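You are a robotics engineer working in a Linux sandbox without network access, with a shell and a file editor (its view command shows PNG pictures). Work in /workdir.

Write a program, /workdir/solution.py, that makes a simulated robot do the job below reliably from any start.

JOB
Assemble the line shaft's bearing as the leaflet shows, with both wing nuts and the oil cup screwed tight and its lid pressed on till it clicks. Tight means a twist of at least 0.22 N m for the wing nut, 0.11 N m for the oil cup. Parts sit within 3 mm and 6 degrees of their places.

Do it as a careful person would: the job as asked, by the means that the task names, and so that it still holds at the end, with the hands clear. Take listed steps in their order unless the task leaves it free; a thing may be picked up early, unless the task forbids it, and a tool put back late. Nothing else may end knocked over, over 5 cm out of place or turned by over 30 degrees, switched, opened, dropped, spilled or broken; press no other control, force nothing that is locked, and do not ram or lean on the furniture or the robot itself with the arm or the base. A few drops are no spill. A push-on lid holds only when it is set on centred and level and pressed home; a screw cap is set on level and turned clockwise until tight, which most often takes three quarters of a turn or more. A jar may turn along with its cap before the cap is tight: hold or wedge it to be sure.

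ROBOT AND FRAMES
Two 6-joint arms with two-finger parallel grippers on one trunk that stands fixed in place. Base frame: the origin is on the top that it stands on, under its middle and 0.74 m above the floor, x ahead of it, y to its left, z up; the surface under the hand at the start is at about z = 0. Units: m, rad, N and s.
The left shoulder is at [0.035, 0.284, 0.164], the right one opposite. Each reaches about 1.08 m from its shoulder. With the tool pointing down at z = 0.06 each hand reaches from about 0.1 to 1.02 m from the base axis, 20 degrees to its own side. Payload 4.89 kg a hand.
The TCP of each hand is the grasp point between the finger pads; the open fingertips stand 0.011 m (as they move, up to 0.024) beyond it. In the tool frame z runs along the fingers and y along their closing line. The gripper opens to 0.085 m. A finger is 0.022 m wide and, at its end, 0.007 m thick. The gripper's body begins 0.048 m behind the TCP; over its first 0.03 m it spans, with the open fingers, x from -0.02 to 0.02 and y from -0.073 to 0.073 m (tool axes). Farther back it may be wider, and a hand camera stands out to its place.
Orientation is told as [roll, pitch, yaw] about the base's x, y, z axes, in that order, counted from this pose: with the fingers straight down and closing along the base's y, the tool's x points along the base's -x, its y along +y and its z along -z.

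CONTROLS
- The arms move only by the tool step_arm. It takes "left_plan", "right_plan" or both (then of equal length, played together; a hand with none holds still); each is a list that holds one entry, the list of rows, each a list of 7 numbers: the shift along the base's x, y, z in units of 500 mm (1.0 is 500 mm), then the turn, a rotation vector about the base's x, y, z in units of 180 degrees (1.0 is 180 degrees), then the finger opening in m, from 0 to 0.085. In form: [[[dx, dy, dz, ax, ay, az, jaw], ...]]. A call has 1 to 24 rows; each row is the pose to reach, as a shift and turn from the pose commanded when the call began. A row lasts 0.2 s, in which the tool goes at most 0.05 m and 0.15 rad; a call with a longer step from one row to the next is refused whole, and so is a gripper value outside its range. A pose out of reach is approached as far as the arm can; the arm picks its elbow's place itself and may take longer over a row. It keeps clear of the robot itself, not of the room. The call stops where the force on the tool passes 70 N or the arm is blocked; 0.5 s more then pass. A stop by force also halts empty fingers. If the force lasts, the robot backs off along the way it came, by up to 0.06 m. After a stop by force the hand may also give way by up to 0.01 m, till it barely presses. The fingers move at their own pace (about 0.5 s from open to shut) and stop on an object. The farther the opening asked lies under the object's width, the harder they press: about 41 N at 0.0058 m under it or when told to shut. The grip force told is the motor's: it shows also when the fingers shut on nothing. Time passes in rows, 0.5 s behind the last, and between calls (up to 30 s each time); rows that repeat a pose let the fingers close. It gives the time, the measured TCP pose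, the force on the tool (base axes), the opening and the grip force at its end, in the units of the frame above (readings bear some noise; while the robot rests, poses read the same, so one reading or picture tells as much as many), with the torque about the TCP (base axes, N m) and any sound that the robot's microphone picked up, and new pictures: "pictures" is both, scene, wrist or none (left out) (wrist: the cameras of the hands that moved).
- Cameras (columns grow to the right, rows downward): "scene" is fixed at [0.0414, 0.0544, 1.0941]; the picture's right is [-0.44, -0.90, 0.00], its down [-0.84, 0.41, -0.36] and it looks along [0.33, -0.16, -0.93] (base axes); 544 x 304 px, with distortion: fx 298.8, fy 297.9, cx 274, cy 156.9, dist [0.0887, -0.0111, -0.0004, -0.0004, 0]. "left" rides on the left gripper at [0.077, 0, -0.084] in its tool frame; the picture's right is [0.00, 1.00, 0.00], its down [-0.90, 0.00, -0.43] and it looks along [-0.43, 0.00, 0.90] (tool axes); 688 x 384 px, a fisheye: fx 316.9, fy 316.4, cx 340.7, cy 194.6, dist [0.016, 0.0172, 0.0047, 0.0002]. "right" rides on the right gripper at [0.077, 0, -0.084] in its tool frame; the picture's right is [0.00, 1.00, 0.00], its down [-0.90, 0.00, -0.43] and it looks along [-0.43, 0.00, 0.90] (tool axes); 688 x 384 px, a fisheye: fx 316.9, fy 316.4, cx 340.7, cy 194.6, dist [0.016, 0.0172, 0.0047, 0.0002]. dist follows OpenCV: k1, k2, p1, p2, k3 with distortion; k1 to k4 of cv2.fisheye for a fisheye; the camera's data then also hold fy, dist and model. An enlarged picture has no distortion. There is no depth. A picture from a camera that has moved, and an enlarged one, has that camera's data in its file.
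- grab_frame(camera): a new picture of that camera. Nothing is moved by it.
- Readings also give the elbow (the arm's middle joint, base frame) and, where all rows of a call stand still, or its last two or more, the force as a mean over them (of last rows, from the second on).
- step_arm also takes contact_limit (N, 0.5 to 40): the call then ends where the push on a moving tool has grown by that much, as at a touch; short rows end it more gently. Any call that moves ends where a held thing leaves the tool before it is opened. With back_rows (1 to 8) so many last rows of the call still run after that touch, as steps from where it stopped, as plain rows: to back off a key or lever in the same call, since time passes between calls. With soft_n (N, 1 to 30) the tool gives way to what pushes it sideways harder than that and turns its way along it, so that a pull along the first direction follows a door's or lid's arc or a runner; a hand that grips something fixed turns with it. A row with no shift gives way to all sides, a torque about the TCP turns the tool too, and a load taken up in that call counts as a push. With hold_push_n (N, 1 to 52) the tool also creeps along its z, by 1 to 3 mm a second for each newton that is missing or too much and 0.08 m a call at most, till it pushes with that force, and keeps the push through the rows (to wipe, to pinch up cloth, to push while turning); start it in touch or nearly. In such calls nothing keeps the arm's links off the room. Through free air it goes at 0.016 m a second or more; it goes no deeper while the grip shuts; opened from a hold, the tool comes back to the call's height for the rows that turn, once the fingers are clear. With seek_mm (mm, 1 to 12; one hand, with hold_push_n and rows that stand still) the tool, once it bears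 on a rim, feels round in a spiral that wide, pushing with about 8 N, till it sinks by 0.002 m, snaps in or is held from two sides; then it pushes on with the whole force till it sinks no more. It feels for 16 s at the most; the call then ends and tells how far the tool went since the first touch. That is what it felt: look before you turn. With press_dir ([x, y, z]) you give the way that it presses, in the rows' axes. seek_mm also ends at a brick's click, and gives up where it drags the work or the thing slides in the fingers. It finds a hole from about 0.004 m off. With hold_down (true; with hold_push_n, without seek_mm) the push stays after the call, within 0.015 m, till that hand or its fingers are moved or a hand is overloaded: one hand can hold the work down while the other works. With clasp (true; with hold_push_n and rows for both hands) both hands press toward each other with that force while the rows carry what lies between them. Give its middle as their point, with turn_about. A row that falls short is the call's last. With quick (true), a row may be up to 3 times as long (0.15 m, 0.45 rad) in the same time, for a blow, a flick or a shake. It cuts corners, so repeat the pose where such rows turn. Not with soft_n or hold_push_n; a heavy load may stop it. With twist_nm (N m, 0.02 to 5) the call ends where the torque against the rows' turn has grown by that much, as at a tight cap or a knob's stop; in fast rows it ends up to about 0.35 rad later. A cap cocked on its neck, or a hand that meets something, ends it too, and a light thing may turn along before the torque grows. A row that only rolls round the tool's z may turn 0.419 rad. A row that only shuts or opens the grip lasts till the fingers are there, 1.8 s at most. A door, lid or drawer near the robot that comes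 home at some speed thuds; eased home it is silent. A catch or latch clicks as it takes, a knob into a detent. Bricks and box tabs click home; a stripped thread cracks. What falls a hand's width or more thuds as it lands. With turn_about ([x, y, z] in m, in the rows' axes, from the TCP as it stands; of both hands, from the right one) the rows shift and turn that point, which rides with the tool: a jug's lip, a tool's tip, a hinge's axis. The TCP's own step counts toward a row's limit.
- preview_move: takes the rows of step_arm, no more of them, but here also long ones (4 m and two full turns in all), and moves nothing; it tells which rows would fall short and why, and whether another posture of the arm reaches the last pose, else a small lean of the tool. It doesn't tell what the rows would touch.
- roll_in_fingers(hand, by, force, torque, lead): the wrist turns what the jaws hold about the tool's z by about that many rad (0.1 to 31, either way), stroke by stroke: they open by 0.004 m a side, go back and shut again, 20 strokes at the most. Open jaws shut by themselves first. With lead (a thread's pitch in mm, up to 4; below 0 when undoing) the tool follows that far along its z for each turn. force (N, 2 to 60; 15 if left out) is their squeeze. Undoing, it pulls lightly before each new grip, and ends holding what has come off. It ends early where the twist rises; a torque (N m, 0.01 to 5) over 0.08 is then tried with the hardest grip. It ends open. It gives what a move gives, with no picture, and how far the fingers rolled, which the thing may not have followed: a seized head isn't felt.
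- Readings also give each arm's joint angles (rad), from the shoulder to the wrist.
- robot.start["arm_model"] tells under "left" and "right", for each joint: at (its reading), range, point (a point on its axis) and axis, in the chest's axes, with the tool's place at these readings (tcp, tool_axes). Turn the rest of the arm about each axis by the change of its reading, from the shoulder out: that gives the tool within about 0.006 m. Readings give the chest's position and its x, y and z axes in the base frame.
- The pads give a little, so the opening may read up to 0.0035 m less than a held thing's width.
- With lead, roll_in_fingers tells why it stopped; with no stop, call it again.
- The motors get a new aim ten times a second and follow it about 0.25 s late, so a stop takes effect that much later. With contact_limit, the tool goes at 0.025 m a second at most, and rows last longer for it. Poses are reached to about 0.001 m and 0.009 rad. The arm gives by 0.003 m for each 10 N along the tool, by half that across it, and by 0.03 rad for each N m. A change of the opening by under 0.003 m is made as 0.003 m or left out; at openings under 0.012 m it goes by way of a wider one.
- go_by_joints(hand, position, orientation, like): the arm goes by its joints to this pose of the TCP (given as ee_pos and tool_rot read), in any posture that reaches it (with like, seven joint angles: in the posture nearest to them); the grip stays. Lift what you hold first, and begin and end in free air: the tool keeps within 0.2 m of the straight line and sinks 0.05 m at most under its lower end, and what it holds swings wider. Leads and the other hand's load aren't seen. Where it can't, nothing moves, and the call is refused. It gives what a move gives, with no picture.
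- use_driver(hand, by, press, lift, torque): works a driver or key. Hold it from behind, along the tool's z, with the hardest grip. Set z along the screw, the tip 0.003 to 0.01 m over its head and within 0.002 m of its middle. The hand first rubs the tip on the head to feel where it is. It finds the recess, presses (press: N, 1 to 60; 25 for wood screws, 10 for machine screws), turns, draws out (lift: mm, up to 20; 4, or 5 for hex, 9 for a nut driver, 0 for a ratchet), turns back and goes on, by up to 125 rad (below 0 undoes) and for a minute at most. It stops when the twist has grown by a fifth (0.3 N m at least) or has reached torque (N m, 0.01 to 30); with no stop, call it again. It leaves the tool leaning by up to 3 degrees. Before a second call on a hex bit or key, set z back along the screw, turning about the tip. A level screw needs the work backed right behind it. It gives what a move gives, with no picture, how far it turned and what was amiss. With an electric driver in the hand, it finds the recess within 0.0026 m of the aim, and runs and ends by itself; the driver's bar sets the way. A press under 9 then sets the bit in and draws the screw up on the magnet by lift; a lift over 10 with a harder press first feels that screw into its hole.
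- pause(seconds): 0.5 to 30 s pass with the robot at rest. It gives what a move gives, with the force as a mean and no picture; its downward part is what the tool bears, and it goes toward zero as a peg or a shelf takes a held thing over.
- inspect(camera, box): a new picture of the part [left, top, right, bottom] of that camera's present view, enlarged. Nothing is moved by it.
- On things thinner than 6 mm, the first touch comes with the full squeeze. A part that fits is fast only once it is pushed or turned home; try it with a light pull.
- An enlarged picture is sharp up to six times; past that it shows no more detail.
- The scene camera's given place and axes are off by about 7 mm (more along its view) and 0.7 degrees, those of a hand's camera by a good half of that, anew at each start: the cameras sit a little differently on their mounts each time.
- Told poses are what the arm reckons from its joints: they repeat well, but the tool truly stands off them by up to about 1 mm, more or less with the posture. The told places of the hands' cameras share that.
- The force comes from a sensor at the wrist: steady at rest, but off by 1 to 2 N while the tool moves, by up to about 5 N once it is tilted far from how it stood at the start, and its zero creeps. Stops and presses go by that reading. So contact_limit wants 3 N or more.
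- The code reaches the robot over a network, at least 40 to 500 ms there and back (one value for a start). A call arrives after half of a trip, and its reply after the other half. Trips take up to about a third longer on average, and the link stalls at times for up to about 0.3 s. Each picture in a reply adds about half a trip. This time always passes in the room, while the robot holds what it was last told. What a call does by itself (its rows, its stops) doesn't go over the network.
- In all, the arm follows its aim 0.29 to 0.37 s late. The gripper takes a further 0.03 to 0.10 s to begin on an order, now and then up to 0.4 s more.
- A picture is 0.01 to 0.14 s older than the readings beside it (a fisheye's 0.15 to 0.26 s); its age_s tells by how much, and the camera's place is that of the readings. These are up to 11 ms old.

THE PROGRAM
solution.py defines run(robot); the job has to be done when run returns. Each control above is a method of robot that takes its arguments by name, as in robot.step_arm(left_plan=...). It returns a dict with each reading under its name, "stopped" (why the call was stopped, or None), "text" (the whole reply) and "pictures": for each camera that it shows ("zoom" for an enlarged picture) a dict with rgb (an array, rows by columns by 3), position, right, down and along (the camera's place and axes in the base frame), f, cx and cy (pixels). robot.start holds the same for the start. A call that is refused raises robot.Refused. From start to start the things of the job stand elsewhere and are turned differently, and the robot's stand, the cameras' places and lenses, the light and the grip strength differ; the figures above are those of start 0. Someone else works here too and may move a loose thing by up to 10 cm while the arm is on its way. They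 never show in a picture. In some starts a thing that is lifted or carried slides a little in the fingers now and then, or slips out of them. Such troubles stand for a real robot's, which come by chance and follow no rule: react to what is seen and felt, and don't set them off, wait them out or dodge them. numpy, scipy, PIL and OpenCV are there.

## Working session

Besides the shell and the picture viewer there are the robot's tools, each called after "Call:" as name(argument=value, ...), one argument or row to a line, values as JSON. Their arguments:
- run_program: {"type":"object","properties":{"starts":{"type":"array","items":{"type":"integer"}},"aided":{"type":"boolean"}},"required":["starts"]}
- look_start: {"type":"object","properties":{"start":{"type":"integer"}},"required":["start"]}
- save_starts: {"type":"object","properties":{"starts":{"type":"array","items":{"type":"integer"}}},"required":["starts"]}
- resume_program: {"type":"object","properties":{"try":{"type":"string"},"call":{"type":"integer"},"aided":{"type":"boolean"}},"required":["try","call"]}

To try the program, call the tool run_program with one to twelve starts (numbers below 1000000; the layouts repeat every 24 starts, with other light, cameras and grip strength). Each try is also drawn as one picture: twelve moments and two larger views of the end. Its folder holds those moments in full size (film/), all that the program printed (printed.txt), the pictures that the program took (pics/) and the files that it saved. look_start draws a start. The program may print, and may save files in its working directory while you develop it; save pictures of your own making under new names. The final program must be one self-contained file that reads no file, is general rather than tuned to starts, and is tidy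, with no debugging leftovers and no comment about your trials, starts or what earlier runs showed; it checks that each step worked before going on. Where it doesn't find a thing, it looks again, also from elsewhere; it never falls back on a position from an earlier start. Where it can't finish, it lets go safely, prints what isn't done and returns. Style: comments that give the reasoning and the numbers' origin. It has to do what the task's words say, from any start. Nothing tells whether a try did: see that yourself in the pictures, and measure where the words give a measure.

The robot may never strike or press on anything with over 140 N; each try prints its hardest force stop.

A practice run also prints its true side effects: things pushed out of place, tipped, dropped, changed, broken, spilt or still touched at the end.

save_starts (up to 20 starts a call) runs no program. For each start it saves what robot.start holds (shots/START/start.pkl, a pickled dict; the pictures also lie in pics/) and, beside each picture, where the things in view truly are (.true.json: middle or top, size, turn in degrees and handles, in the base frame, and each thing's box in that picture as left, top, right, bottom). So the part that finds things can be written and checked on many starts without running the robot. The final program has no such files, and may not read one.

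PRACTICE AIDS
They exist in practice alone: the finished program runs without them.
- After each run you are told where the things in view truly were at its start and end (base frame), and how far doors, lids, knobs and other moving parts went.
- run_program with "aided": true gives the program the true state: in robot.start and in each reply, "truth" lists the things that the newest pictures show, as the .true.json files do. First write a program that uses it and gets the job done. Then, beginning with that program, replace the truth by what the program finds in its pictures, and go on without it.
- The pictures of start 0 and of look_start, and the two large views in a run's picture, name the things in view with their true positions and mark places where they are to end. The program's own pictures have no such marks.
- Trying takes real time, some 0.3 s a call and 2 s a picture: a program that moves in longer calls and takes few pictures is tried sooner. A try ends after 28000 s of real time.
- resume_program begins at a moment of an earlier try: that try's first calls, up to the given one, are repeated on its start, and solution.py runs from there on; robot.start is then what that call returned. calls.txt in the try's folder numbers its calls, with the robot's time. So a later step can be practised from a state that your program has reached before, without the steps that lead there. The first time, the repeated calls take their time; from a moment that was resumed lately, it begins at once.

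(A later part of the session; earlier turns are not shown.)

```bash
cd /workdir && cat dev/p1_*.py dev/p2_*.py
```

```text
import collections
import contextlib
import functools
import itertools
import operator
import re

import cv2
import numpy as np
from scipy import ndimage
from scipy.sparse import csgraph
from scipy.spatial.transform import Rotation

MM = 0.001
X, Y, Z = np.eye(3)
first = operator.itemgetter(0)


# ------------------------------------------------------------------ geometry

def unit(v):
    v = np.asarray(v, float)
    return v / (np.linalg.norm(v, axis=-1, keepdims=True) + 1e-12)


def turn(vector):
    return Rotation.from_rotvec(vector).as_matrix()


def rotvec(R):
    return Rotation.from_matrix(R).as_rotvec()


def pose(R=np.eye(3), p=(0, 0, 0)):
    """A 4 x 4 pose, or a stack of them."""
    R, p = np.asarray(R), np.asarray(p)
    T = np.zeros(np.broadcast_shapes(R.shape[:-2], p.shape[:-1]) + (4, 4))
    T[..., :3, :3], T[..., :3, 3], T[..., 3, 3] = R, p, 1
    return T


def shift(v):
    return pose(p=v)


def spin(vector):
    return pose(turn(vector))


def back(tool, by):
    """A tool's pose drawn back along its fingers."""
    return tool @ shift(-by * Z)


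def screwed(T, axis, by, pitch=0.0):
    """A pose turned clockwise about the plumb line through a point, sinking as on a thread."""
    by = np.asarray(by)[..., None]
    return shift(axis - by * pitch / (2 * np.pi) * Z) @ spin(-by * Z) @ shift(-axis) @ T


def inv(T):
    return np.linalg.inv(T)


def apply(T, points):
    """Points carried by a pose; a stack of poses gives a stack of point sets."""
    points = np.asarray(points)
    origin = T[..., :3, 3] if points.ndim == 1 else T[..., None, :3, 3]
    return points @ np.swapaxes(T[..., :3, :3], -1, -2) + origin


def frame(y, z, p=(0, 0, 0)):
    """The pose with this z axis whose y axis lies nearest to the one given."""
    z = unit(z)
    x = unit(np.cross(y, z))
    return pose(np.stack(np.broadcast_arrays(x, np.cross(z, x), z), -1), p)


def angle(a, b):
    return np.arccos(np.clip(np.sum(unit(a) * unit(b), -1), -1, 1))


def gap(A, B):
    """Distance and angle between two poses."""
    return (np.linalg.norm(A[:3, 3] - B[:3, 3]),
            np.linalg.norm(rotvec(A[:3, :3] @ B[:3, :3].T)))


def shares(steps):
    """Even steps from 0, which is left out, to 1."""
    steps = max(1, int(np.ceil(steps)))
    return np.arange(1, steps + 1) / steps


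def between(A, B, share):
    """The poses at such shares of the straight way from A to B."""
    s = np.asarray(share)[..., None]
    R = turn(s * rotvec(B[:3, :3] @ A[:3, :3].T)) @ A[:3, :3]
    return pose(R, A[:3, 3] + s * (B[:3, 3] - A[:3, 3]))


def heading(a):
    return np.stack([np.cos(a), np.sin(a), np.zeros_like(a)], -1)


def circle(count):
    return np.arange(count) * 2 * np.pi / count


def sphere(count):
    """Directions spread evenly all round (a Fibonacci lattice)."""
    k = np.arange(count)
    z = 1 - (2 * k + 1) / count
    return heading(k * np.pi * (3 - 5 ** 0.5)) * np.sqrt(1 - z * z)[:, None] + z[:, None] * Z


# -------------------------------------------------------------------- shapes

def outline_distance(outline, points):
    """Signed distance of 2-d points from a polygon, below zero inside."""
    nearest = np.full(points.shape[:-1], np.inf)
    inside = np.zeros(points.shape[:-1], bool)
    for a, b in zip(outline, np.roll(outline, -1, 0)):
        e, d = b - a, points - a
        s = np.clip(d @ e / (e @ e), 0, 1)
        nearest = np.minimum(nearest, np.linalg.norm(d - s[..., None] * e, axis=-1))
        if e[1]:
            crosses = (a[1] > points[..., 1]) != (b[1] > points[..., 1])
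            inside ^= crosses & (d[..., 0] < d[..., 1] * e[0] / e[1])
    return np.where(inside, -nearest, nearest)


class Solid:
    """An outline (mm) drawn out from low to high or, without them, spun about an axis.

    Drawn out along z it is given as (x, y), along y as (x, z); spun, as (radius, height).
    """
    FACETS = 40

    def __init__(self, outline, low=None, high=None, axis='z', at=(0, 0, 0)):
        outline = np.array(outline, float) * MM
        if cv2.contourArea(outline.astype(np.float32), oriented=True) < 0:
            outline = outline[::-1]
        self.outline = outline
        self.span = None if low is None else (low * MM, high * MM)
        self.order = [0, 1, 2] if axis == 'z' else [0, 2, 1]
        self.at = np.array(at) * MM

    def edges(self):
        """Each edge as its two ends and the normals of the two faces that meet there."""
        o = self.outline
        along = unit(np.roll(o, -1, 0) - o)
        normal = np.stack([along[:, 1], -along[:, 0]], 1)
        found = []
        for a, b, before, n in zip(o, np.roll(o, -1, 0), np.roll(normal, 1, 0), normal):
            if self.span:
                low, high = self.span
                found += [[(*a, low), (*a, high), (*before, 0), (*n, 0)],
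                          [(*a, low), (*b, low), (*n, 0), -Z], [(*a, high), (*b, high), (*n, 0), Z]]
                continue
            half = np.pi / self.FACETS
            for t in circle(self.FACETS):
                def spun(v, by):
                    return v[0] * np.cos(t + by), v[0] * np.sin(t + by), v[1]
                if a[0] > 0:
                    found.append([spun(a, -half), spun(a, half), spun(before, 0), spun(n, 0)])
                if a[0] + b[0] > 0 and abs(n[0]) > 0.05:
                    found.append([spun(a, 0), spun(b, 0), spun(n, -half), spun(n, half)])
        found = np.array(found)[..., self.order]
        found[:, :2] += self.at
        return found

    def distance(self, axes):
        """Signed distance on the grid that three coordinate lists span."""
        u, v, w = (axes[k] - self.at[k] for k in self.order)
        if self.span:
            flat = outline_distance(self.outline, np.stack(np.meshgrid(u, v, indexing='ij'), -1))
            flat = flat[:, :, None].astype(np.float32)
            end = np.maximum(self.span[0] - w, w - self.span[1]).astype(np.float32)
            d = (np.hypot(np.maximum(flat, 0), np.maximum(end, 0))
                 + np.minimum(np.maximum(flat, end), 0))
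        else:
            # The axis is no surface, so the outline's points on it are moved past it.
            outline = np.where((self.outline[:, :1] == 0) & [True, False], -1.0, self.outline)
            radius, step = np.hypot(u[:, None], v), 0.1 * MM
            radii = np.arange(0, radius.max() + 2 * step, step)
            table = outline_distance(outline, np.stack(np.meshgrid(radii, w, indexing='ij'), -1))
            d = table.astype(np.float32)[np.rint(radius / step).astype(int)]
        return d.transpose(self.order)


class Shape:
    """A rigid thing: points along its edges to match with pictures, and a distance grid
    that tells what is hidden and what would collide.

    It looks the same 'fold' times in a turn about its z axis (0: it is round), and with
    'flips' also upside down. 'only' picks the edge points that are to be matched.
    """
    SIGHTS = sphere(400)

    def __init__(self, solids, holes=(), voxel=0.5 * MM, spacing=MM, fold=2, flips=False, only=None):
        self.fold, self.flips, self.sketches = fold, flips, {}
        edges = np.concatenate([s.edges() for s in solids])
        corners = edges[:, :2].reshape(-1, 3)
        self.low, self.high = corners.min(0), corners.max(0)
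        self.middle = (self.low + self.high) / 2
        self.radius = np.linalg.norm(corners - self.middle, axis=1).max()
        self.voxel, self.origin = voxel, self.low - 12 * voxel
        axes = [np.arange(a, b + 12.5 * voxel, voxel) for a, b in zip(self.origin, self.high)]
        self.grid = solids[0].distance(axes)
        for s in solids[1:]:
            self.grid = np.minimum(self.grid, s.distance(axes))
        for s in holes:
            self.grid = np.maximum(self.grid, -s.distance(axes))
            rims = s.edges()
            rims[:, 2:] *= -1
            rims[:, 2:, 2] *= -1
            edges = np.concatenate([edges, rims])
        self.grid = np.ascontiguousarray(self.grid)

        a, b, n1, n2 = edges.transpose(1, 0, 2)
        length = np.linalg.norm(b - a, axis=1)
        count = np.maximum(1, np.rint(length / spacing)).astype(int)
        k = np.repeat(np.arange(len(edges)), count)
        s = np.concatenate([(np.arange(c) + 0.5) / c for c in count])
        points = a[k] + s[:, None] * (b - a)[k]
        outward = unit(n1 + n2)[k]
        # Edges that lie buried where two solids join are dropped.
        keep = ((self.distance(points + 1.2 * voxel * outward) > 0.3 * voxel)
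                & (np.abs(self.distance(points)) < voxel))
        keep &= only(points) if only else True
        k = k[keep]
        self.points, self.outward = points[keep], outward[keep]
        self.tangent, self.normals = unit(b - a)[k], (n1[k], n2[k])
        self.length = (length / count)[k]
        self.sharp = angle(n1, n2)[k] > np.radians(28)
        cell = np.floor(self.points / (self.radius / 6)).astype(int)
        self.skin = self.points[np.unique(cell, axis=0, return_index=True)[1]]

    def distance(self, points):
        """Signed distance from the surface; outside the grid a close lower bound."""
        index = (points.reshape(-1, 3) - self.origin) / self.voxel
        within = np.clip(index, 0, np.array(self.grid.shape) - 1)
        d = ndimage.map_coordinates(self.grid, within.T, order=1, prefilter=False)
        beyond = np.linalg.norm(index - within, axis=1) * self.voxel
        rim = 12 * self.voxel
        d = np.where(beyond > 0, np.sqrt(d * d + beyond * (beyond + 2 * rim)), d)
        return d.reshape(points.shape[:-1])

    def hides(self, points, eye):
        """Whether the shape stands between each of the points and the eye."""
        ray = unit(eye - points)
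        with np.errstate(divide='ignore', invalid='ignore'):
            ends = np.stack([self.low - points, self.high - points]) / ray
        enter = np.maximum(np.nanmax(ends.min(0), 1), 0)
        leave = np.minimum(np.nanmin(ends.max(0), 1), np.linalg.norm(eye - points, axis=1))
        hidden = leave > enter
        s = enter[hidden, None] + (leave - enter)[hidden, None] * np.linspace(0.15, 1, 24) ** 2
        probes = points[hidden, None] + s[..., None] * ray[hidden, None]
        index = np.rint((probes - self.origin) / self.voxel).astype(int)
        hidden[hidden] = (self.grid[tuple(index.transpose(2, 0, 1))] < -0.4 * self.voxel).any(1)
        return hidden

    def visible(self, eye, every=1):
        """Which edge points show from the eye, and which of these lie on a contour."""
        sight = eye - self.points
        front1, front2 = (np.sum(n * sight, 1) > 0 for n in self.normals)
        contour = front1 != front2
        k = np.flatnonzero(contour | (self.sharp & front1))[::every]
        k = k[~self.hides(self.points[k] + 0.7 * self.voxel * self.outward[k], eye)]
        return k, contour[k]

    def sketch(self, sight, count=48):
        """A few edge points that stand for the look from one of SIGHTS, and the length of
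        edge that shows from there."""
        if sight not in self.sketches:
            direction = self.SIGHTS[sight]
            k, contour = self.visible(self.middle + 0.27 * direction, 2)
            length = self.length[k] * np.linalg.norm(np.cross(self.tangent[k], direction), axis=1)
            run = np.cumsum(np.r_[0, length * np.where(contour, 1.0, 0.6)])
            chosen = np.r_[0, k][np.searchsorted(run, (np.arange(count) + 0.5) / count * run[-1])]
            self.sketches[sight] = chosen, run[-1]
        return self.sketches[sight]

    def twins(self, steps=24):
        """The poses, in its own frame, in which it looks the same."""
        turns = spin(circle(self.fold or steps)[:, None] * Z)
        if self.flips:
            flip = shift(self.middle) @ spin(np.pi * X) @ shift(-self.middle)
            turns = np.concatenate([turns, turns @ flip])
        return turns

    def apart(self, A, B):
        """How far the shape's rim is from pose to pose, whichever way round it is."""
        moved = np.linalg.norm(apply(A, self.middle) - apply(B, self.middle), axis=-1)
        R = np.swapaxes(A[..., None, :3, :3], -1, -2) @ B[..., None, :3, :3] @ self.twins(60)[:, :3, :3]
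        cosine = (np.trace(R, axis1=-2, axis2=-1).max(-1) - 1) / 2
        return moved + self.radius * np.arccos(np.clip(cosine, -1, 1))


def box(x, y, z, at=(0, 0, 0)):
    """A block of x by y mm about a middle, between the two heights z."""
    corners = np.array([(-1, -1), (1, -1), (1, 1), (-1, 1)]) * (x / 2, y / 2)
    return Solid(corners, *z, at=at)


def mirrored(half):
    """A whole outline from its half at x above 0."""
    return list(half) + [(-x, z) for x, z in half[::-1]]


def hexagon(radius, start=0.0):
    return radius * heading(circle(6) + start)[:, :2]


def ring(inner, outer, low, high, at=(0, 0, 0)):
    return Solid([(inner, low), (outer, low), (outer, high), (inner, high)], at=at)




def half_octagon(across):
    """The outline of a half brass: half an octagon, less the 25.6 mm bore."""
    a, b = across / 2, across / 2 * np.tan(np.pi / 8)
    bore = 12.8 * heading(np.linspace(0, -np.pi, 17))[:, :2]
    return [(-a, 0), (-a, -b), (-b, -a), (b, -a), (a, -b), (a, 0)] + bore.tolist()


@functools.cache
def shapes():
    """The kit, in mm, as measured from the hand cameras' pictures. Each part's z axis points
    up when it is mounted, except the shaft's, which runs along it."""
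    stud = [(0, 60), (5, 60), (5, 98.6), (4, 100), (0, 100)]
    block = mirrored([(8, 46), (19.3, 57.3), (19.3, 65.2), (76, 65.2), (76, 30)])
    shaft = [(12.5, 29), (17.8, 29), (17.8, 34.8), (12.5, 34.8), (12.5, 54), (11.5, 55), (0, 55)]
    spacer = [(5.55, 0), (12.4, 0), (13.05, 0.6), (13.05, 11.4), (12.4, 12), (5.55, 12)]
    yoke = mirrored([(8.5, 7), (16, 0), (74.8, 0), (74.8, 11.8), (40, 11.8), (22, 20.7)])
    hub = [(5.3, 0.9), (6.15, 0), (10, 0), (8.85, 11), (5.3, 11)]
    wing = [(8.6, 2), (21.9, 12.1), (21.8, 21), (18, 24.8), (12.2, 23.9), (7, 11)]
    cup = [(0, 0), (3.6, 0), (3.6, 7), (8, 7), (8, 11.7), (14.9, 15.9), (14.9, 38), (12.65, 38),
           (12.65, 18), (0, 18)]
    lid = [(0, 0), (11.5, 0), (12.45, 1), (12.45, 6), (16, 6), (16, 9), (7, 11), (7, 20),
           (5.5, 23), (0, 23)]
    peg = [(0, 9), (4.4, 9), (4.4, 17), (3.2, 18.5), (0, 18.5)]
    board = box(199.5, 219.5, (0, 10))
    cradles = [box(8, width, (9, top), (x, -62 + y, 0)) for x in (-5, 85)
               for width, top, y in ((52, 19, 0), (6, 29.5, -16), (6, 29.5, 16))]
    easel = Solid([(-97, 0), (97, 0), (97, 265), (75, 265)], -210, 210, 'y')
    fine, coarse = dict(voxel=0.35 * MM, spacing=0.7 * MM), dict(voxel=MM, spacing=1.5 * MM)
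    rough = dict(voxel=4 * MM, spacing=4 * MM, fold=1)

    def low_front(points):
        return (points[:, 0] < 0.66 * points[:, 2] - 0.095) & (points[:, 2] < 0.1)

    return {
        'pedestal': Shape(
            [box(240, 130, (0, 22)), box(208, 55, (22, 35)), Solid(block, -20, 20, 'y')]
            + [Solid(stud, at=(x, 0, 0)) for x in (-60, 60)]
            + [Solid(hexagon(8.7), 31, 38.5, at=(x, 0, 0)) for x in (-91.5, 91.5)], **coarse),
        'leaflet': Shape([easel], only=low_front, **rough),
        # Only its corners tell whether it has been moved sideways.
        'leaflet corners': Shape([easel], only=lambda p: low_front(p) & (abs(p[:, 1]) > 0.17), **rough),
        'left board': Shape([board, *cradles] + [Solid(peg, at=(-62, y, 0)) for y in (-5, 55)],
                            fold=1, **coarse),
        'right board': Shape([board, ring(4.1, 14.1, 9, 20, (74, 30, 0)), ring(12, 19.1, 9, 20, (74, -50, 0))]
                             + [Solid(peg, at=(30, y, 0)) for y in (-10, 70)], fold=1, **coarse),
        'brass': Shape([Solid(half_octagon(38), -20.9, 20.9, 'y'),
                        Solid(half_octagon(49.7), 20.8, 25.9, 'y'),
                        Solid(half_octagon(49.7), -25.9, -20.8, 'y')]),
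        'shaft': Shape([Solid(shaft + [(r, -z) for r, z in shaft[::-1]])], fold=0, flips=True),
        'spacer': Shape([Solid(spacer)], fold=0, flips=True, **fine),
        'yoke': Shape([Solid(yoke, -19.7, 19.7, 'y'), ring(4.1, 14, 15, 38.3)],
                      [ring(0, 5.75, 0, 11.8, (x, 0, 0)) for x in (-60, 60)]),
        'nut': Shape([Solid(hub), Solid(wing, -2.1, 2.1, 'y'),
                      Solid([(-x, z) for x, z in wing], -2.1, 2.1, 'y')], **fine),
        'cup': Shape([Solid(cup), Solid(hexagon(10), 6, 11)], fold=6, **fine),
        'lid': Shape([Solid(lid)], fold=0, **fine),
    }
```

```bash
cd /workdir && cat dev/p3_*.py dev/p4_*.py
```

```text
# ---------------------------------------------------------------------- arms

# Link lengths, as robot.start['arm_model'] gives them: upper arm, forearm, the offsets of
# upper arm and wrist from the first axis, the wrist's cross link, and wrist to TCP.
UPPER_ARM, FOREARM, UPPER_OFFSET, WRIST_OFFSET, WRIST_LINK, TOOL = (
    0.425, 0.392, 0.138, 0.134, 0.100, 0.242)
DOWN = np.diag([-1.0, 1.0, -1.0])  # the tool's axes at roll = pitch = yaw = 0
WIDE = 0.085
ROW_SHIFT, ROW_TURN = 0.045, 0.14  # just under what one row may do


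def fingertip(jaw):
    """How far the fingertips stand beyond the TCP. They swing on 57.5 mm links, which gives
    the stated 11 mm when open and 24 mm when shut."""
    return np.sqrt(0.0575 ** 2 - (jaw / 2 - 0.0057) ** 2) - 0.033


@functools.lru_cache(64)
def gripper_boxes(jaw):
    """The hand as boxes (pose in the tool frame, half sizes), measured in the other hand's
    pictures. The two pads come first."""
    tip, y = fingertip(jaw), jaw / 2
    swing = (WIDE - jaw) / WIDE

    def link(a, b, width, thickness, s):
        a, b = (np.array([0, s * v[0], v[1]]) for v in (a, b))
        return frame(Y, b - a, (a + b) / 2), (width / 2, thickness / 2, np.linalg.norm(b - a) / 2)

    hinge, knuckle = (y + 0.0075, tip - 0.0445), (y + 0.0255, tip - 0.051)
    outer = (0.0635 - 0.008 * swing, -0.094 + 0.024 * swing)
    links = [((y + 0.0035, tip - 0.0375), (y + 0.0035, tip), 0.022, 0.007),
             ((y + 0.010, tip - 0.040), (y + 0.010, tip - 0.006), 0.015, 0.007),
             ((y + 0.001, tip - 0.0445), (knuckle[0] + 0.004, knuckle[1]), 0.028, 0.015),
             ((0.0132, -0.077), hinge, 0.036, 0.013), (outer, knuckle, 0.026, 0.013)]
    return [link(*v, s) for v in links for s in (1, -1)] + [
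        (shift([0, 0, -0.068]), (0.020, 0.036, 0.020)),  # palm
        (shift([0, 0, -0.130]), (0.038, 0.042, 0.045)),  # body
        (shift([-0.045, 0, -0.104]), (0.010, 0.020, 0.020)),  # plug
        (pose(turn(-0.445 * Y), [0.082, 0, -0.098]), (0.015, 0.022, 0.014))]  # camera


@functools.lru_cache(64)
def gripper_points(jaw):
    """Points on the hand's surface, densest on the fingertips."""
    found = []
    for k, (T, half) in enumerate(gripper_boxes(jaw)):
        spacing = 0.0045 if k < 2 else 0.007 if k < 4 else 0.012 if k < 10 else 0.02
        axes = [np.linspace(-h, h, int(np.ceil(2 * h / spacing)) + 1) for h in half]
        grid = np.stack(np.meshgrid(*axes), -1).reshape(-1, 3)
        found.append(apply(T, grid[(np.abs(grid) > np.array(half) - 1e-6).any(1)]))
    return np.concatenate(found)


def gripper_distance(jaw, points, skip=0):
    """Distance of points (tool frame) from the hand, leaving out its first boxes."""
    nearest = np.full(points.shape[:-1], np.inf)
    for T, half in gripper_boxes(jaw)[skip:]:
        d = np.abs(apply(inv(T), points)) - half
        outside = np.linalg.norm(np.maximum(d, 0), axis=-1)
        nearest = np.minimum(nearest, outside + np.minimum(d.max(-1), 0))
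    return nearest


class Kinematics:
    """One arm in the posture it starts in: elbow up, wrist not flipped."""

    # Spheres along the links: from joint, to joint, radius, count. The joints are numbered
    # as joints() returns them. The first 16 spheres are base, shoulder and upper arm, the
    # last 12 the wrist's end and the hand.
    LINKS = [(0, 1, 0.068, 3), (1, 2, 0.062, 3), (2, 3, 0.056, 10), (3, 4, 0.058, 3),
             (4, 5, 0.043, 10), (5, 6, 0.043, 4), (6, 7, 0.043, 3), (7, 8, 0.042, 5),
             (9, 9, 0.022, 1), (10, 11, 0.022, 3), (12, 13, 0.022, 3)]
    RADII = np.concatenate([[r] * n for _, _, r, n in LINKS])

    def __init__(self, start, name):
        model = start['arm_model'][name]
        self.side = -1 if name == 'left' else 1
        self.base = np.array(start['chest position']) + model['point'][0]
        self.limits = np.delete(np.array(model['range']), 2, 0) + [0.03, -0.03]
        # Stay clear of the stretched elbow and of the wrist's singular postures.
        self.limits[2, 0], self.limits[4] = 0.3, (0.25, np.pi - 0.25)

    def joints(self, q):
        """The tool's pose, and the joints' places from the foot to the fingers."""
        q = np.moveaxis(np.asarray(q), -1, 0)[..., None]
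        ahead = heading(self.side * q[0][..., 0])
        across = np.cross(Z, ahead)
        aside = self.side * across

        def leaning(a):
            return ahead * np.sin(a) + Z * np.cos(a)

        pitch = q[1] + q[2] - q[3]
        link = leaning(pitch + np.pi / 2)
        z = -leaning(pitch) * np.sin(q[4]) + aside * np.cos(q[4])
        x = -link * np.cos(q[5]) - self.side * np.cross(z, link) * np.sin(q[5])
        y = np.cross(z, x)
        shoulder = self.base + UPPER_OFFSET * aside
        elbow = shoulder + UPPER_ARM * leaning(q[1])
        inner = elbow - 0.131 * aside
        wrist = inner + FOREARM * leaning(q[1] + q[2])
        cross = wrist + (WRIST_OFFSET - 0.007) * aside
        hub = cross + WRIST_LINK * link
        tcp = hub + TOOL * z
        places = [self.base * (1, 1, 0.2) + 0 * z, self.base + 0 * z, shoulder, elbow, inner,
                  wrist, cross, hub, tcp - 0.1 * z, tcp + 0.08 * x - 0.098 * z,
                  tcp + 0.05 * y - 0.075 * z, tcp + 0.03 * y,
                  tcp - 0.05 * y - 0.075 * z, tcp - 0.03 * y]
        return pose(np.stack([x, y, z], -1), tcp), places

    def spheres(self, q):
        T, at = self.joints(q)
        return T, np.stack([at[a] + s * (at[b] - at[a]) for a, b, _, n in self.LINKS
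                            for s in np.linspace(0, 1, n)], -2)

    def allowed(self, q):
        """Within the joints' ranges, with the wrist ahead of the first axis."""
        pitch = q[..., 1] + q[..., 2] - q[..., 3]
        reach = (UPPER_ARM * np.sin(q[..., 1]) + FOREARM * np.sin(q[..., 1] + q[..., 2])
                 + WRIST_LINK * np.cos(pitch))
        return ((q > self.limits[:, 0]) & (q < self.limits[:, 1])).all(-1) & (reach > 0.05)

    def solve(self, T):
        """Joint angles for tool poses; not a number where there are none."""
        x, z = T[..., :3, 0], T[..., :3, 2]
        hub = T[..., :3, 3] - TOOL * z - self.base
        with np.errstate(invalid='ignore'):
            reach = np.sqrt(hub[..., 0] ** 2 + hub[..., 1] ** 2 - WRIST_OFFSET ** 2)
            yaw = np.arctan2(hub[..., 1], hub[..., 0]) - np.arctan2(self.side * WRIST_OFFSET, reach)
            ahead = heading(yaw)
            bend = np.arccos(self.side * np.sum(np.cross(Z, ahead) * z, -1))
            pitch = np.arctan2(-np.sum(z * ahead, -1), -z[..., 2])
            link = ahead * np.cos(pitch)[..., None] - Z * np.sin(pitch)[..., None]
            roll = self.side * np.arctan2(-np.sum(x * np.cross(z, link), -1), -np.sum(x * link, -1))
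            u, v = reach - WRIST_LINK * np.cos(pitch), hub[..., 2] + WRIST_LINK * np.sin(pitch)
            elbow = np.arccos((u * u + v * v - UPPER_ARM ** 2 - FOREARM ** 2)
                              / (2 * UPPER_ARM * FOREARM))
            lift = np.arctan2(u, v) - np.arctan2(FOREARM * np.sin(elbow),
                                                 UPPER_ARM + FOREARM * np.cos(elbow))
        q = np.stack([self.side * yaw, lift, elbow, lift + elbow - pitch, bend, roll], -1)
        return np.where(self.allowed(q)[..., None], q, np.nan)

    def self_clearance(self, spheres):
        """How far the arm is from where the robot refuses to fold it further. The spare
        gaps are those at which preview_move begins to object."""
        least = np.inf
        for a, b, spare in ((slice(32, None), slice(0, 16), 0.025), (slice(24, 32), slice(0, 3), 0.042),
                            (slice(40, None), slice(19, 28), 0.02)):
            d = np.linalg.norm(spheres[..., a, None, :] - spheres[..., None, b, :], axis=-1)
            d -= self.RADII[a, None] + self.RADII[b] + spare
            least = np.minimum(least, d.min((-1, -2)))
        return least


LENS = frame([-0.9025, 0, -0.4307], [-0.4307, 0, 0.9025], [0.077, 0, -0.0845])


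# ------------------------------------------------------- pictures and fitting

class View:
    """An enlarged picture from a hand's camera, with where the hand stood."""

    def __init__(self, picture, arm):
        self.rgb, self.arm = picture['rgb'], arm
        self.f, self.centre = picture['f'], np.array([picture['cx'], picture['cy']])
        self.told = frame(picture['down'], picture['along'], picture['position'])
        self.hands = [(a.tool.copy(), a.width) for a in (arm, arm.other)]
        self.tool = self.hands[0][0]
        self.slopes = {}

    @property
    def T(self):
        return self.told @ self.arm.mount

    @property
    def eye(self):
        return self.T[:3, 3]

    def project(self, points):
        local = apply(inv(self.T), points)
        return self.f * local[..., :2] / np.maximum(local[..., 2:], 1e-3) + self.centre

    def rays(self, pixels):
        local = (np.asarray(pixels, float) - self.centre) / self.f
        return unit(np.concatenate([local, np.ones_like(local[..., :1])], -1)) @ self.T[:3, :3].T

    def ground(self, pixels, height):
        """Where the pixels' rays meet a level plane."""
        rays = self.rays(pixels)
        return self.eye + rays * (height - self.eye[2]) / np.minimum(rays[..., 2:], -1e-3)

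    def sees(self, points, others=()):
        """Whether points lie in the picture with neither a hand nor one of the things before them."""
        pixels = self.project(points)
        seen = ((pixels > 3) & (pixels < np.array(self.rgb.shape[1::-1]) - 4)).all(-1)
        seen &= ~hands_hide(self.hands, self.eye, points)
        for other in others:
            into = inv(other.T)
            seen[seen] = ~other.shape.hides(apply(into, points[seen]), apply(into, self.eye))
        return seen

    def image(self, level):
        """The picture halved so many times."""
        return cv2.pyrDown(self.image(level - 1)) if level else self.rgb.astype(np.float32)

    def slope(self, level):
        if level not in self.slopes:
            self.slopes[level] = colour_slopes(self.image(level))
        return self.slopes[level]


def hands_hide(hands, eye, points):
    """Whether a finger or palm of the hands (pose, opening) is between eye and points."""
    hidden = np.zeros(points.shape[:-1], bool)
    for tool, jaw in hands:
        own = np.linalg.norm(apply(inv(tool), eye) - LENS[:3, 3]) < 0.02
        for T, half in gripper_boxes(jaw)[:11 if own else None]:
            into = inv(tool @ T)
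            start = apply(into, eye)
            ray = apply(into, points) - start + 1e-12
            a, b = (-np.array(half) - start) / ray, (half - start) / ray
            enter, leave = np.minimum(a, b).max(-1), np.maximum(a, b).min(-1)
            hidden |= (enter < leave) & (enter < 0.995) & (leave > 0)
    return hidden


def colour_slopes(image):
    """Gradients of log brightness and of two log colour ratios. Logarithms make them
    independent of the exposure; the ratios count more because shadows hardly change them."""
    mix = np.array([[1 / 3, 1 / 3, 1 / 3], [2.5, -2.5, 0], [0, 1.5, -1.5]], np.float32)
    logs = cv2.transform(np.log(cv2.GaussianBlur(image, (0, 0), 0.9) + 10), mix)
    return [cv2.Sobel(logs, cv2.CV_32F, *d, scale=1 / 8) for d in ((1, 0), (0, 1))]


def sample(image, pixels):
    pixels = np.asarray(pixels, np.float32)
    return cv2.remap(image, pixels[..., 0], pixels[..., 1], cv2.INTER_LINEAR,
                     borderMode=cv2.BORDER_REPLICATE)


FAINT = 0.035  # a colour gradient, per pixel, between wood grain and a part's edge


class Edges:
    """The edges of a shape that one view should show."""

    def __init__(self, view, shape, T, others=(), most=260):
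        self.view = view
        every = max(1, int(np.count_nonzero(shape.sharp) / (2.2 * most)))
        k, contour = shape.visible(apply(inv(T), view.eye), every)
        seen = view.sees(apply(T, shape.points[k]), others)
        self.share = seen.mean() if len(k) else 0.0
        self.pixel = np.linalg.norm(apply(T, shape.middle) - view.eye) / view.f  # its size there
        self.index, self.contour = k[seen], contour[seen]
        self.points, self.tangent = shape.points[self.index], shape.tangent[self.index]
        self.weight = shape.length[self.index] * np.where(self.contour, 1.0, 0.6)
        self.weight /= max(self.weight.sum(), 1e-9)

    def search(self, T, reach):
        """Look to both sides of each edge point for the picture's edge. Gives the points, the
        way across them, how far along that the edge lies, and how clear it is (0 to 1)."""
        view = self.view
        points = apply(T, self.points)
        across = unit(np.cross(self.tangent @ T[:3, :3].T, points - view.eye))
        pixels = view.project(points)
        step = view.project(points + reach * across) - pixels
        size = np.median(np.linalg.norm(step, axis=1))
        level = int(np.clip(np.log2(size / 3.0), 0, 3))
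        s = np.linspace(-1, 1, 17)
        where = (pixels[:, None] + s[:, None] * step[:, None]) / 2 ** level
        gx, gy = (sample(g, where) for g in view.slope(level))
        nx, ny = unit(step).T[:, :, None, None]
        normal = np.sum((gx * nx + gy * ny) ** 2, -1)
        total = np.sum(gx * gx + gy * gy, -1)
        strength = np.sqrt(normal)
        clear = (normal / (total + 1e-9)) ** 3 * normal / (normal + FAINT ** 2)
        left, mid, right = strength[:, :-2], strength[:, 1:-1], strength[:, 2:]
        merit = clear[:, 1:-1] * ((mid >= left) & (mid >= right)) * np.exp(-1.5 * s[1:-1] ** 2)
        rows, best = np.arange(len(points)), (merit * mid ** 0.3).argmax(1)
        a, b, c = left[rows, best], mid[rows, best], right[rows, best]
        fine = np.clip((c - a) / (2 * (2 * b - a - c) + 1e-9), -0.5, 0.5)
        return points, across, (s[best + 1] + fine / 8) * reach, merit[rows, best]


def fit(things, views, reaches, others=(), calibrate=False, wobble=0.4 * MM):
    """Move the things till their edges lie on the pictures' edges.

    Each thing has a shape, a pose T and 'leeway': how far its pose may stray from where it
    began, as three angles and three shifts in its own axes. Every view may be off by about
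    'wobble', as the arms' reckoning is. With 'calibrate' the cameras' mounts are fitted too.
    Sets each thing's 'match', the mean clearness of its edges.
    """
    arms = list({v.arm.name: v.arm for v in views}.values()) if calibrate else []
    first_view, first_arm = 6 * len(things), 6 * len(things) + 3 * len(views)
    leeway = np.concatenate([t.leeway for t in things] + [[wobble] * 3] * len(views)
                            + [[0.01] * 3 + [0.005] * 3] * len(arms))
    state = np.zeros(len(leeway))
    state[first_arm:] = [x for a in arms for x in (*rotvec(a.mount[:3, :3]), *a.mount[:3, 3])]
    for n, reach in enumerate(reaches):
        if n % 3 == 0:
            pairs = [(i, j, Edges(v, t.shape, t.T, [o for o in others if o is not t]))
                     for i, t in enumerate(things) for j, v in enumerate(views)]
            pairs = [p for p in pairs if len(p[2].points) >= 12]
        if not pairs:
            break
        rows, offsets, weights, matches = [], [], [], np.zeros((len(things), 2))
        for i, j, edges in pairs:
            thing, slot = things[i], slice(first_view + 3 * j, first_view + 3 * j + 3)
            wide = max(reach, 2 * edges.pixel)
            points, across, offset, clear = edges.search(shift(state[slot]) @ thing.T, wide)
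            row = np.zeros((len(points), len(state)))
            local = across @ thing.T[:3, :3]
            row[:, 6 * i:6 * i + 6] = np.hstack([np.cross(edges.points - thing.shape.middle, local), local])
            row[:, slot] = across
            if calibrate:
                k, T = first_arm + 6 * arms.index(views[j].arm), views[j].T
                local = across @ T[:3, :3]
                row[:, k:k + 6] = -np.hstack([np.cross(apply(inv(T), points), local), local])
            rows.append(row / wide)
            offsets.append(offset / wide)
            # Neighbouring points err alike, so a whole outline counts as 60 readings.
            weights.append(60 * edges.share * edges.weight * clear / 0.3 ** 2)
            matches[i] += edges.share * (edges.weight @ clear), edges.share
        J, r, w = np.concatenate(rows), np.concatenate(offsets), np.concatenate(weights)
        step = np.zeros(len(state))
        for scale in (1.0, 0.4, 0.25):
            trust = w / (1 + ((r - J @ step) / scale) ** 2)
            step = np.linalg.solve(J.T @ (J * trust[:, None]) + np.diag(leeway ** -2.0),
                                   J.T @ (trust * r) - state / leeway ** 2)
        state += step
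        for thing, d, (total, share) in zip(things, step[:first_view].reshape(-1, 6), matches):
            middle = thing.shape.middle
            thing.T = thing.T @ shift(middle + d[3:]) @ spin(d[:3]) @ shift(-middle)
            thing.match, thing.shown = total / max(share, 1e-6), share
        for arm, d in zip(arms, step[first_arm:].reshape(-1, 6)):
            arm.mount = arm.mount @ pose(turn(d[:3]), d[3:])
    return state[first_view:first_arm].reshape(-1, 3)
```

```bash
cd /workdir && cat dev/p5_*.py
```

```text
# ----------------------------------------------------------- room and motion

class Trouble(Exception):
    """A step did not work; the caller may look again and try anew."""


class NoWay(Trouble):
    """No way to a pose keeps its distance from everything."""


class Thing:
    """Something on the table, with its shape and pose."""

    def __init__(self, kind, T, leeway=None):
        self.kind, self.shape, self.T = kind, shapes()[kind], T
        # No picture tells how a round part is turned about its axis.
        self.leeway = leeway or (0.5, 0.5, 0.5 if self.shape.fold else 1e-4, 0.02, 0.02, 0.02)
        self.match = self.shown = 0.0

    @property
    def middle(self):
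        return apply(self.T, self.shape.middle)

    def distance(self, points):
        return self.shape.distance(apply(inv(self.T), points))


FAR = 0.06  # distances from things are only worked out up to this


def distance_from(things, points, far=FAR):
    """Distance of points from the table top and the things on it."""
    nearest = np.minimum(points[..., 2], far)
    low, high = (bound(points.reshape(-1, 3), 0, initial=start) for bound, start in ((np.min, 9), (np.max, -9)))
    for thing in things:
        if np.linalg.norm(np.clip(thing.middle, low, high) - thing.middle) > thing.shape.radius + far:
            continue
        local = apply(inv(thing.T), points)
        close = ((local > thing.shape.low - far) & (local < thing.shape.high + far)).all(-1)
        if close.any():
            nearest[close] = np.minimum(nearest[close], thing.shape.distance(local[close]))
    return nearest


def distance_from_unseen(things, points):
    """Distance of points from the room that isn't surveyed: behind the leaflet, and where the
    table ends 0.3 m beyond the boards' middles. Furniture there is taken to be 0.2 m high."""
    inside = 0.75 - points[..., 0]
    for board in [t for t in things if 'board' in t.kind]:
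        inside = np.minimum(inside, 0.3 + np.sign(board.middle[1]) * (board.middle[1] - points[..., 1]))
    return np.maximum(inside, points[..., 2] - 0.2)


# The scene camera's pole, as spheres: its foot at the origin, then leaning back.
POLE = np.array([(0, 0, 0.03, 0.05), (0.015, 0, 0.075, 0.045)]
                + [(-0.22 * h, 0, 0.1 + h, 0.028) for h in np.arange(0, 0.7, 0.04)])


JOINT_COST = np.array([0.5, 0.5, 0.4, 0.25, 0.25, 0.12])  # about metres of travel per radian
BODY_GAP = 0.015
SETTLE = 1.0  # the arm creeps on for about a second after a move, and pictures lag
STAND_OFF = 0.05  # the last stretch to a grasp is made straight, after a look from its start
SPARES = (0.006, 0.003)  # opening to spare at each side of a part: usually, and in a tight spot
RELEASE = 0.003  # and in letting go


class Arm(Kinematics):
    """Moves one arm and keeps its readings."""

    def __init__(self, robot, name, things):
        super().__init__(robot.start, name)
        self.robot, self.name, self.things = robot, name, things
        self.other = None
        self.lens = robot.start['pictures'][name]
        self.mount = np.eye(4)  # where the camera truly sits, from where it is told to be
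        self.held = self.grip = None  # the part in the hand, and its pose in the tool frame
        self.span = None  # its width between the pads
        self.jaw = WIDE
        self.heard = []
        self.barred = np.empty((0, 6))  # postures that the robot would not go to
        self.rest = pose(DOWN, (0.33, -0.5 * self.side, 0.33))  # out of the other arm's way
        self.read(robot.start)
        self.aim = self.tool  # the pose last commanded; rows count from it

    def read(self, reply):
        def value(key):
            return np.array(reply[f'{self.name}_{key}'])
        self.tool = pose(Rotation.from_euler('xyz', value('tool_rot')).as_matrix() @ DOWN,
                         value('ee_pos'))
        self.q = np.delete(value('joint angles'), 2)
        self.width = float(value('gripper_width'))
        self.force, self.torque = value('contact_force'), value('torque')
        if self.held:
            self.held.T = self.tool @ self.grip

    def call(self, control, **arguments):
        try:
            reply = getattr(self.robot, control)(**arguments)
        except self.robot.Refused as refusal:
            raise Trouble(f'the robot refused: {refusal}') from None
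        self.heard += re.findall('heard: (.*)', reply['text'])
        self.read(reply)
        self.other.read(reply)
        return reply

    def pause(self, seconds):
        return self.call('pause', seconds=seconds)

    def rows(self, poses):
        poses = np.array(poses)
        turns = rotvec(poses[:, :3, :3] @ self.aim[:3, :3].T) / np.pi
        shifts = (poses[:, :3, 3] - self.aim[:3, 3]) / 0.5
        rows = np.hstack([shifts, turns, np.full((len(poses), 1), self.jaw)])
        return {self.name + '_plan': [rows.tolist()]}

    def follow(self, poses, **options):
        """Play the poses as rows. Gives the last reply."""
        while len(poses):
            # A row tells its turn from the call's start, so a call has to stay under half a turn.
            turns = np.cumsum([gap(a, b)[1] for a, b in zip([self.aim, *poses], poses[:24])])
            count = np.count_nonzero(turns < 3.0)
            reply = self.call('step_arm', **self.rows(poses[:count]), **options)
            start, self.aim, poses = self.aim, poses[count - 1], poses[count:]
            if 'out of reach' in reply['text']:
                reply['stopped'] = reply['stopped'] or 'out of reach'
                self.barred = np.vstack([self.barred, self.q])
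            reply['stopped'] = reply['stopped'] or ''
            # After a touch the robot aims at where it got to on the line; after other stops,
            # at where it stands.
            if "row's line" in reply['stopped']:
                way, gone = (self.aim - start)[:3, 3], (self.tool - start)[:3, 3]
                self.aim = between(start, self.aim, gone @ way / (way @ way + 1e-12))
                break
            if reply['stopped'] or 'hold_push_n' in options:
                self.aim = self.tool
                break
        return reply

    def line(self, T, step=ROW_SHIFT, **options):
        """Go straight to a pose, in rows of the given length."""
        count = np.max(np.divide(gap(self.aim, T), (step, ROW_TURN)))
        return self.follow(between(self.aim, T, shares(count)), **options)

    def arrive(self, T):
        """Go straight to a pose in free air, and make up for what the arm stays short of it."""
        self.line(T, 0.01)
        self.follow([self.aim] * 2)
        if gap(self.tool, T)[0] > MM:
            self.aim = self.tool
            self.line(T, 0.01)

    def feel_to(self, T, step, limit=6):
        """Go straight to a pose, but no further than a touch. The force sensor may stop a move
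        without one, so it is tried twice. Gives how much of the way is left."""
        for _ in range(2):
            if not self.line(T, step, contact_limit=limit)['stopped'] or gap(self.aim, T)[0] < 0.003:
                break
        return gap(self.aim, T)[0]

    def rolled(self, T):
        """How far the wrist is rolled clockwise from where it would be at a pose."""
        return self.side * (self.q[5] - self.solve(T)[5])

    def set_jaw(self, jaw):
        self.jaw = float(np.clip(jaw, 0, WIDE))
        return self.follow([self.aim] * 2)

    def check_load(self):
        """If the fingers have shut further, the part is gone. It is first looked for straight below."""
        if self.held and self.width < max(0.002, self.span - 0.007):
            part, self.held = self.held, None
            below = shift(np.arange(0, 0.5, 0.002)[:, None] * -Z) @ part.T
            room = distance_from([t for t in self.things if t is not part], apply(below, part.shape.skin))
            part.T = below[np.argmax(room.min(1) < -0.002)]
            raise Trouble(f'the {part.kind} has slipped out')

    def carry(self, T, step=ROW_SHIFT):
        """Go straight to a pose with a part in the hand."""
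        reply = self.line(T, step)
        self.check_load()
        if reply['stopped']:
            raise Trouble(f'the {self.name} arm was stopped: {reply["stopped"]}')

    def withdraw(self, by=STAND_OFF):
        self.line(back(self.aim, by), 0.01)

    def let_go(self, spare=RELEASE, by=STAND_OFF):
        self.held = None
        self.set_jaw(self.span + 2 * spare)
        self.withdraw(by)

    def shunned(self, q):
        """Whether postures are like one at which the robot would go no further."""
        return (np.abs(q[..., None, :] - self.barred) < (0.1, 0.1, 0.1, 0.1, 0.1, 0.3)).all(-1).any(-1)

    def park(self):
        """Go to rest; after the other arm, if that one is in the way."""
        if max(gap(self.aim, self.rest)) > 0.02:
            try:
                self.travel(self.rest)
            except NoWay:
                self.other.travel(self.other.rest)
                self.travel(self.rest)

    def clearances(self, q, things=None, other=None):
        """For postures: the gap to the robot itself, of the links to the room, and of the
        hand and its load to the room. 'other' is the other arm's posture, if not the present."""
        things = [t for t in (self.things if things is None else things) if t is not self.held]
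        T, spheres = self.spheres(q)
        radii, points = self.RADII, gripper_points(round(self.width, 3))[::6]
        if self.held:
            middle = apply(self.grip, self.held.shape.middle)
            spheres = np.concatenate([spheres, apply(T, middle)[..., None, :]], -2)
            radii = np.append(radii, self.held.shape.radius)
            points = np.vstack([points, apply(self.grip, self.held.shape.skin[::4])])
        other = self.other.spheres(self.other.q if other is None else other)[1]
        fixed = np.vstack([POLE, np.c_[other, self.RADII + 0.01]])
        apart = np.linalg.norm(spheres[..., 3:, None, :] - fixed[:, :3], axis=-1)
        body = np.minimum((apart - radii[3:, None] - fixed[:, 3]).min((-1, -2)) - 0.025,
                          self.self_clearance(spheres[..., :len(self.RADII), :]))
        links = np.minimum((distance_from(things, spheres[..., 8:40, :], 0.1) - radii[8:40]).min(-1),
                           (distance_from_unseen(things, spheres[..., 26:42, :]) - radii[26:42]).min(-1))
        return body, links, distance_from(things, apply(T, points)).min(-1)

    def route(self, goal):
        """Postures from here to the goal's: sought among few waypoints, then among many, and
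        at last with half the usual gaps."""
        for count, caution in ((40, 1.0), (200, 1.0), (300, 0.5)):
            way = self.shortest_way(goal, count, caution)
            if way is not None:
                return way
        raise NoWay(f'no free way for the {self.name} arm')

    def shortest_way(self, goal, count, caution):
        """The shortest way over so many waypoints that keeps its distance, or None.

        The ends may lie close to things; away from them the wanted gap grows to 35 mm, which
        leaves room for a thing that has been moved."""
        ends = np.array([self.q, goal])
        tools = self.joints(ends)[0]
        at_ends = np.array(self.clearances(ends))
        # Waypoints: the ends drawn back and raised, and postures mixed from these at random.
        random = np.random.default_rng(count)
        near = self.solve(np.concatenate([shift(up * Z) @ back(tools, by) for by in (0, 0.06, 0.13)
                                          for up in (0, 0.04, 0.09, 0.16, 0.25) if by + up]))
        near = np.vstack([ends, near[self.allowed(near)]])
        a, b = random.choice(near, (2, count))
        mixed = a + random.random(a.shape) * (b - a)
        upright = np.array([0, -0.15, 1.65, 1.5, np.pi / 2, 0])
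        mixed[:, 1:5] += random.random((count, 1)) ** 2 * (upright - mixed)[:, 1:5]
        mixed += random.normal(0, 0.15, mixed.shape)
        nodes = np.vstack([near, mixed[self.allowed(mixed)]])

        def leg(a, b):
            return np.linspace(a, b, int(np.abs((b - a) * JOINT_COST).max() / 0.015) + 2)

        def free(q):
            away = np.linalg.norm(self.joints(q)[0][:, None, :3, 3] - tools[:, :3, 3], axis=-1)
            wanted = (at_ends[:, None] - 0.003 + 0.2 * caution ** 2 * away).min(-1)
            wanted = np.minimum(wanted, caution * np.array([[BODY_GAP], [0.035], [0.035]]))
            near_end = np.abs(q[:, None] - ends).max(-1).min(-1) < 0.15
            return (np.array(self.clearances(q)) >= wanted).all(0) & (self.allowed(q) | near_end)

        nodes = np.vstack([ends, nodes[2:][free(nodes[2:])]])
        cost = np.linalg.norm((nodes[:, None] - nodes) * JOINT_COST, axis=-1) + 0.02
        checked = set()
        for _ in range(4 * count):
            before = csgraph.dijkstra(cost, indices=1, return_predecessors=True)[1]
            if before[0] < 0:
                break
            way = [0]
            while way[-1] != 1:
                way.append(before[way[-1]])
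            for a, b in zip(way, way[1:]):
                if (a, b) not in checked and not free(leg(nodes[a], nodes[b])).all():
                    cost[a, b] = cost[b, a] = np.inf
                    break
                checked.add((a, b))
            else:
                return np.vstack([leg(nodes[a], nodes[b]) for a, b in zip(way, way[1:])])
        return None

    def travel(self, T):
        """Go to a pose through free air."""
        for _ in range(2):
            goal = self.solve(T)
            if np.isnan(goal).any():
                raise Trouble(f'a pose is out of reach of the {self.name} arm')
            poses = self.joints(self.route(goal))[0]
            poses[0], poses[-1] = self.aim, T
            rows = [self.aim]
            for here, ahead in zip(poses, [*poses[1:], None]):
                if ahead is None or np.max(np.divide(gap(rows[-1], ahead), (ROW_SHIFT, ROW_TURN))) > 1:
                    count = np.max(np.divide(gap(rows[-1], here), (ROW_SHIFT, ROW_TURN)))
                    rows += list(between(rows[-1], here, shares(count)))
            reply = self.follow(rows[1:])
            self.check_load()
            if reply['stopped']:
                raise Trouble(f'the {self.name} arm was stopped: {reply["stopped"]}')
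            if gap(self.tool, T)[0] < 0.006 and gap(self.tool, T)[1] < 0.04:
                return
            self.pause(1.0)
            self.aim = self.tool
        raise Trouble(f'the {self.name} arm did not arrive')

    def picture(self, point, half):
        """An enlarged picture of so much room to each side of a point."""
        local = apply(inv(self.tool @ LENS @ self.mount), point)
        lens, off_axis = self.lens, angle(local, Z)
        radius = off_axis * np.polyval([*lens['dist'][::-1], 1], off_axis ** 2) * lens['f']
        centre = radius * unit(local[:2]) + (lens['cx'], lens['cy'])
        size = np.array(lens['rgb'].shape[1::-1])
        # Past six times an enlargement shows no more.
        reach = np.clip(np.arctan2(half, np.linalg.norm(local)) * lens['f'], size[0] / 12, size[1] / 2)
        centre = np.clip(centre, reach, size - reach)
        corners = np.rint(np.r_[centre - reach, centre + reach]).astype(int).tolist()
        return View(self.robot.inspect(camera=self.name, box=corners)['pictures']['zoom'], self)

    def viewpoints(self, point, distance, slants, rolls=12):
        """Tool poses whose camera looks at the point from these slants off the vertical, with
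        the point well clear of the fingers; and their postures."""
        sights = np.array([np.sin(s) * heading(a) - np.cos(s) * Z for s in slants
                           for a in circle(12 if s else 1)])
        cameras = frame(heading(circle(rolls))[:, None], sights, point - distance * sights)
        tools = (cameras @ spin(-0.2 * X) @ inv(LENS)).reshape(-1, 4, 4)
        q = self.solve(tools)
        valid = ~np.isnan(q).any(1)
        return tools[valid], q[valid]

    def look(self, point, half, distance=0.22, slants=(0, 0.3, 0.55), cost=None):
        """Move the camera to a handy place and take an enlarged picture of a point.
        'cost' rates tool poses beside the length of the way to them."""
        for away, leaning in ((distance, slants), (1.4 * distance, (0, 0.3, 0.6, 0.9))):
            tools, q = self.viewpoints(point, away, leaning)
            order = np.argsort(np.linalg.norm((q - self.q) * JOINT_COST, axis=1) + (cost(tools) if cost else 0))
            for batch in np.array_split(order, len(order) // 20 + 1):
                body, links, hand = self.clearances(q[batch])
                for k in batch[(body > BODY_GAP + 0.005) & (links > 0.035) & (hand > 0.03)]:
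                    if self.in_sight(q[k], point):
                        self.travel(tools[k])
                        self.pause(SETTLE)
                        return self.picture(point, half)
        raise Trouble(f'the {self.name} camera finds no place to look from')

    def in_sight(self, q, point):
        """Whether no arm and no tall thing stands between the camera and the point."""
        T, spheres = self.spheres(q)
        sight = np.linspace(apply(T, LENS[:3, 3]), point, 14)[2:-2]
        links = np.vstack([spheres[:32], self.other.spheres(self.other.q)[1][:41]])
        radii = np.r_[self.RADII[:32], self.RADII[:41]]
        tall = [t for t in self.things if t.shape.radius > 0.1 and t.distance(np.array([point])) > 0.01]
        return ((np.linalg.norm(sight[:, None] - links, axis=-1) - radii).min() > 0.015
                and distance_from(tall, sight).min() > 0.006)
```

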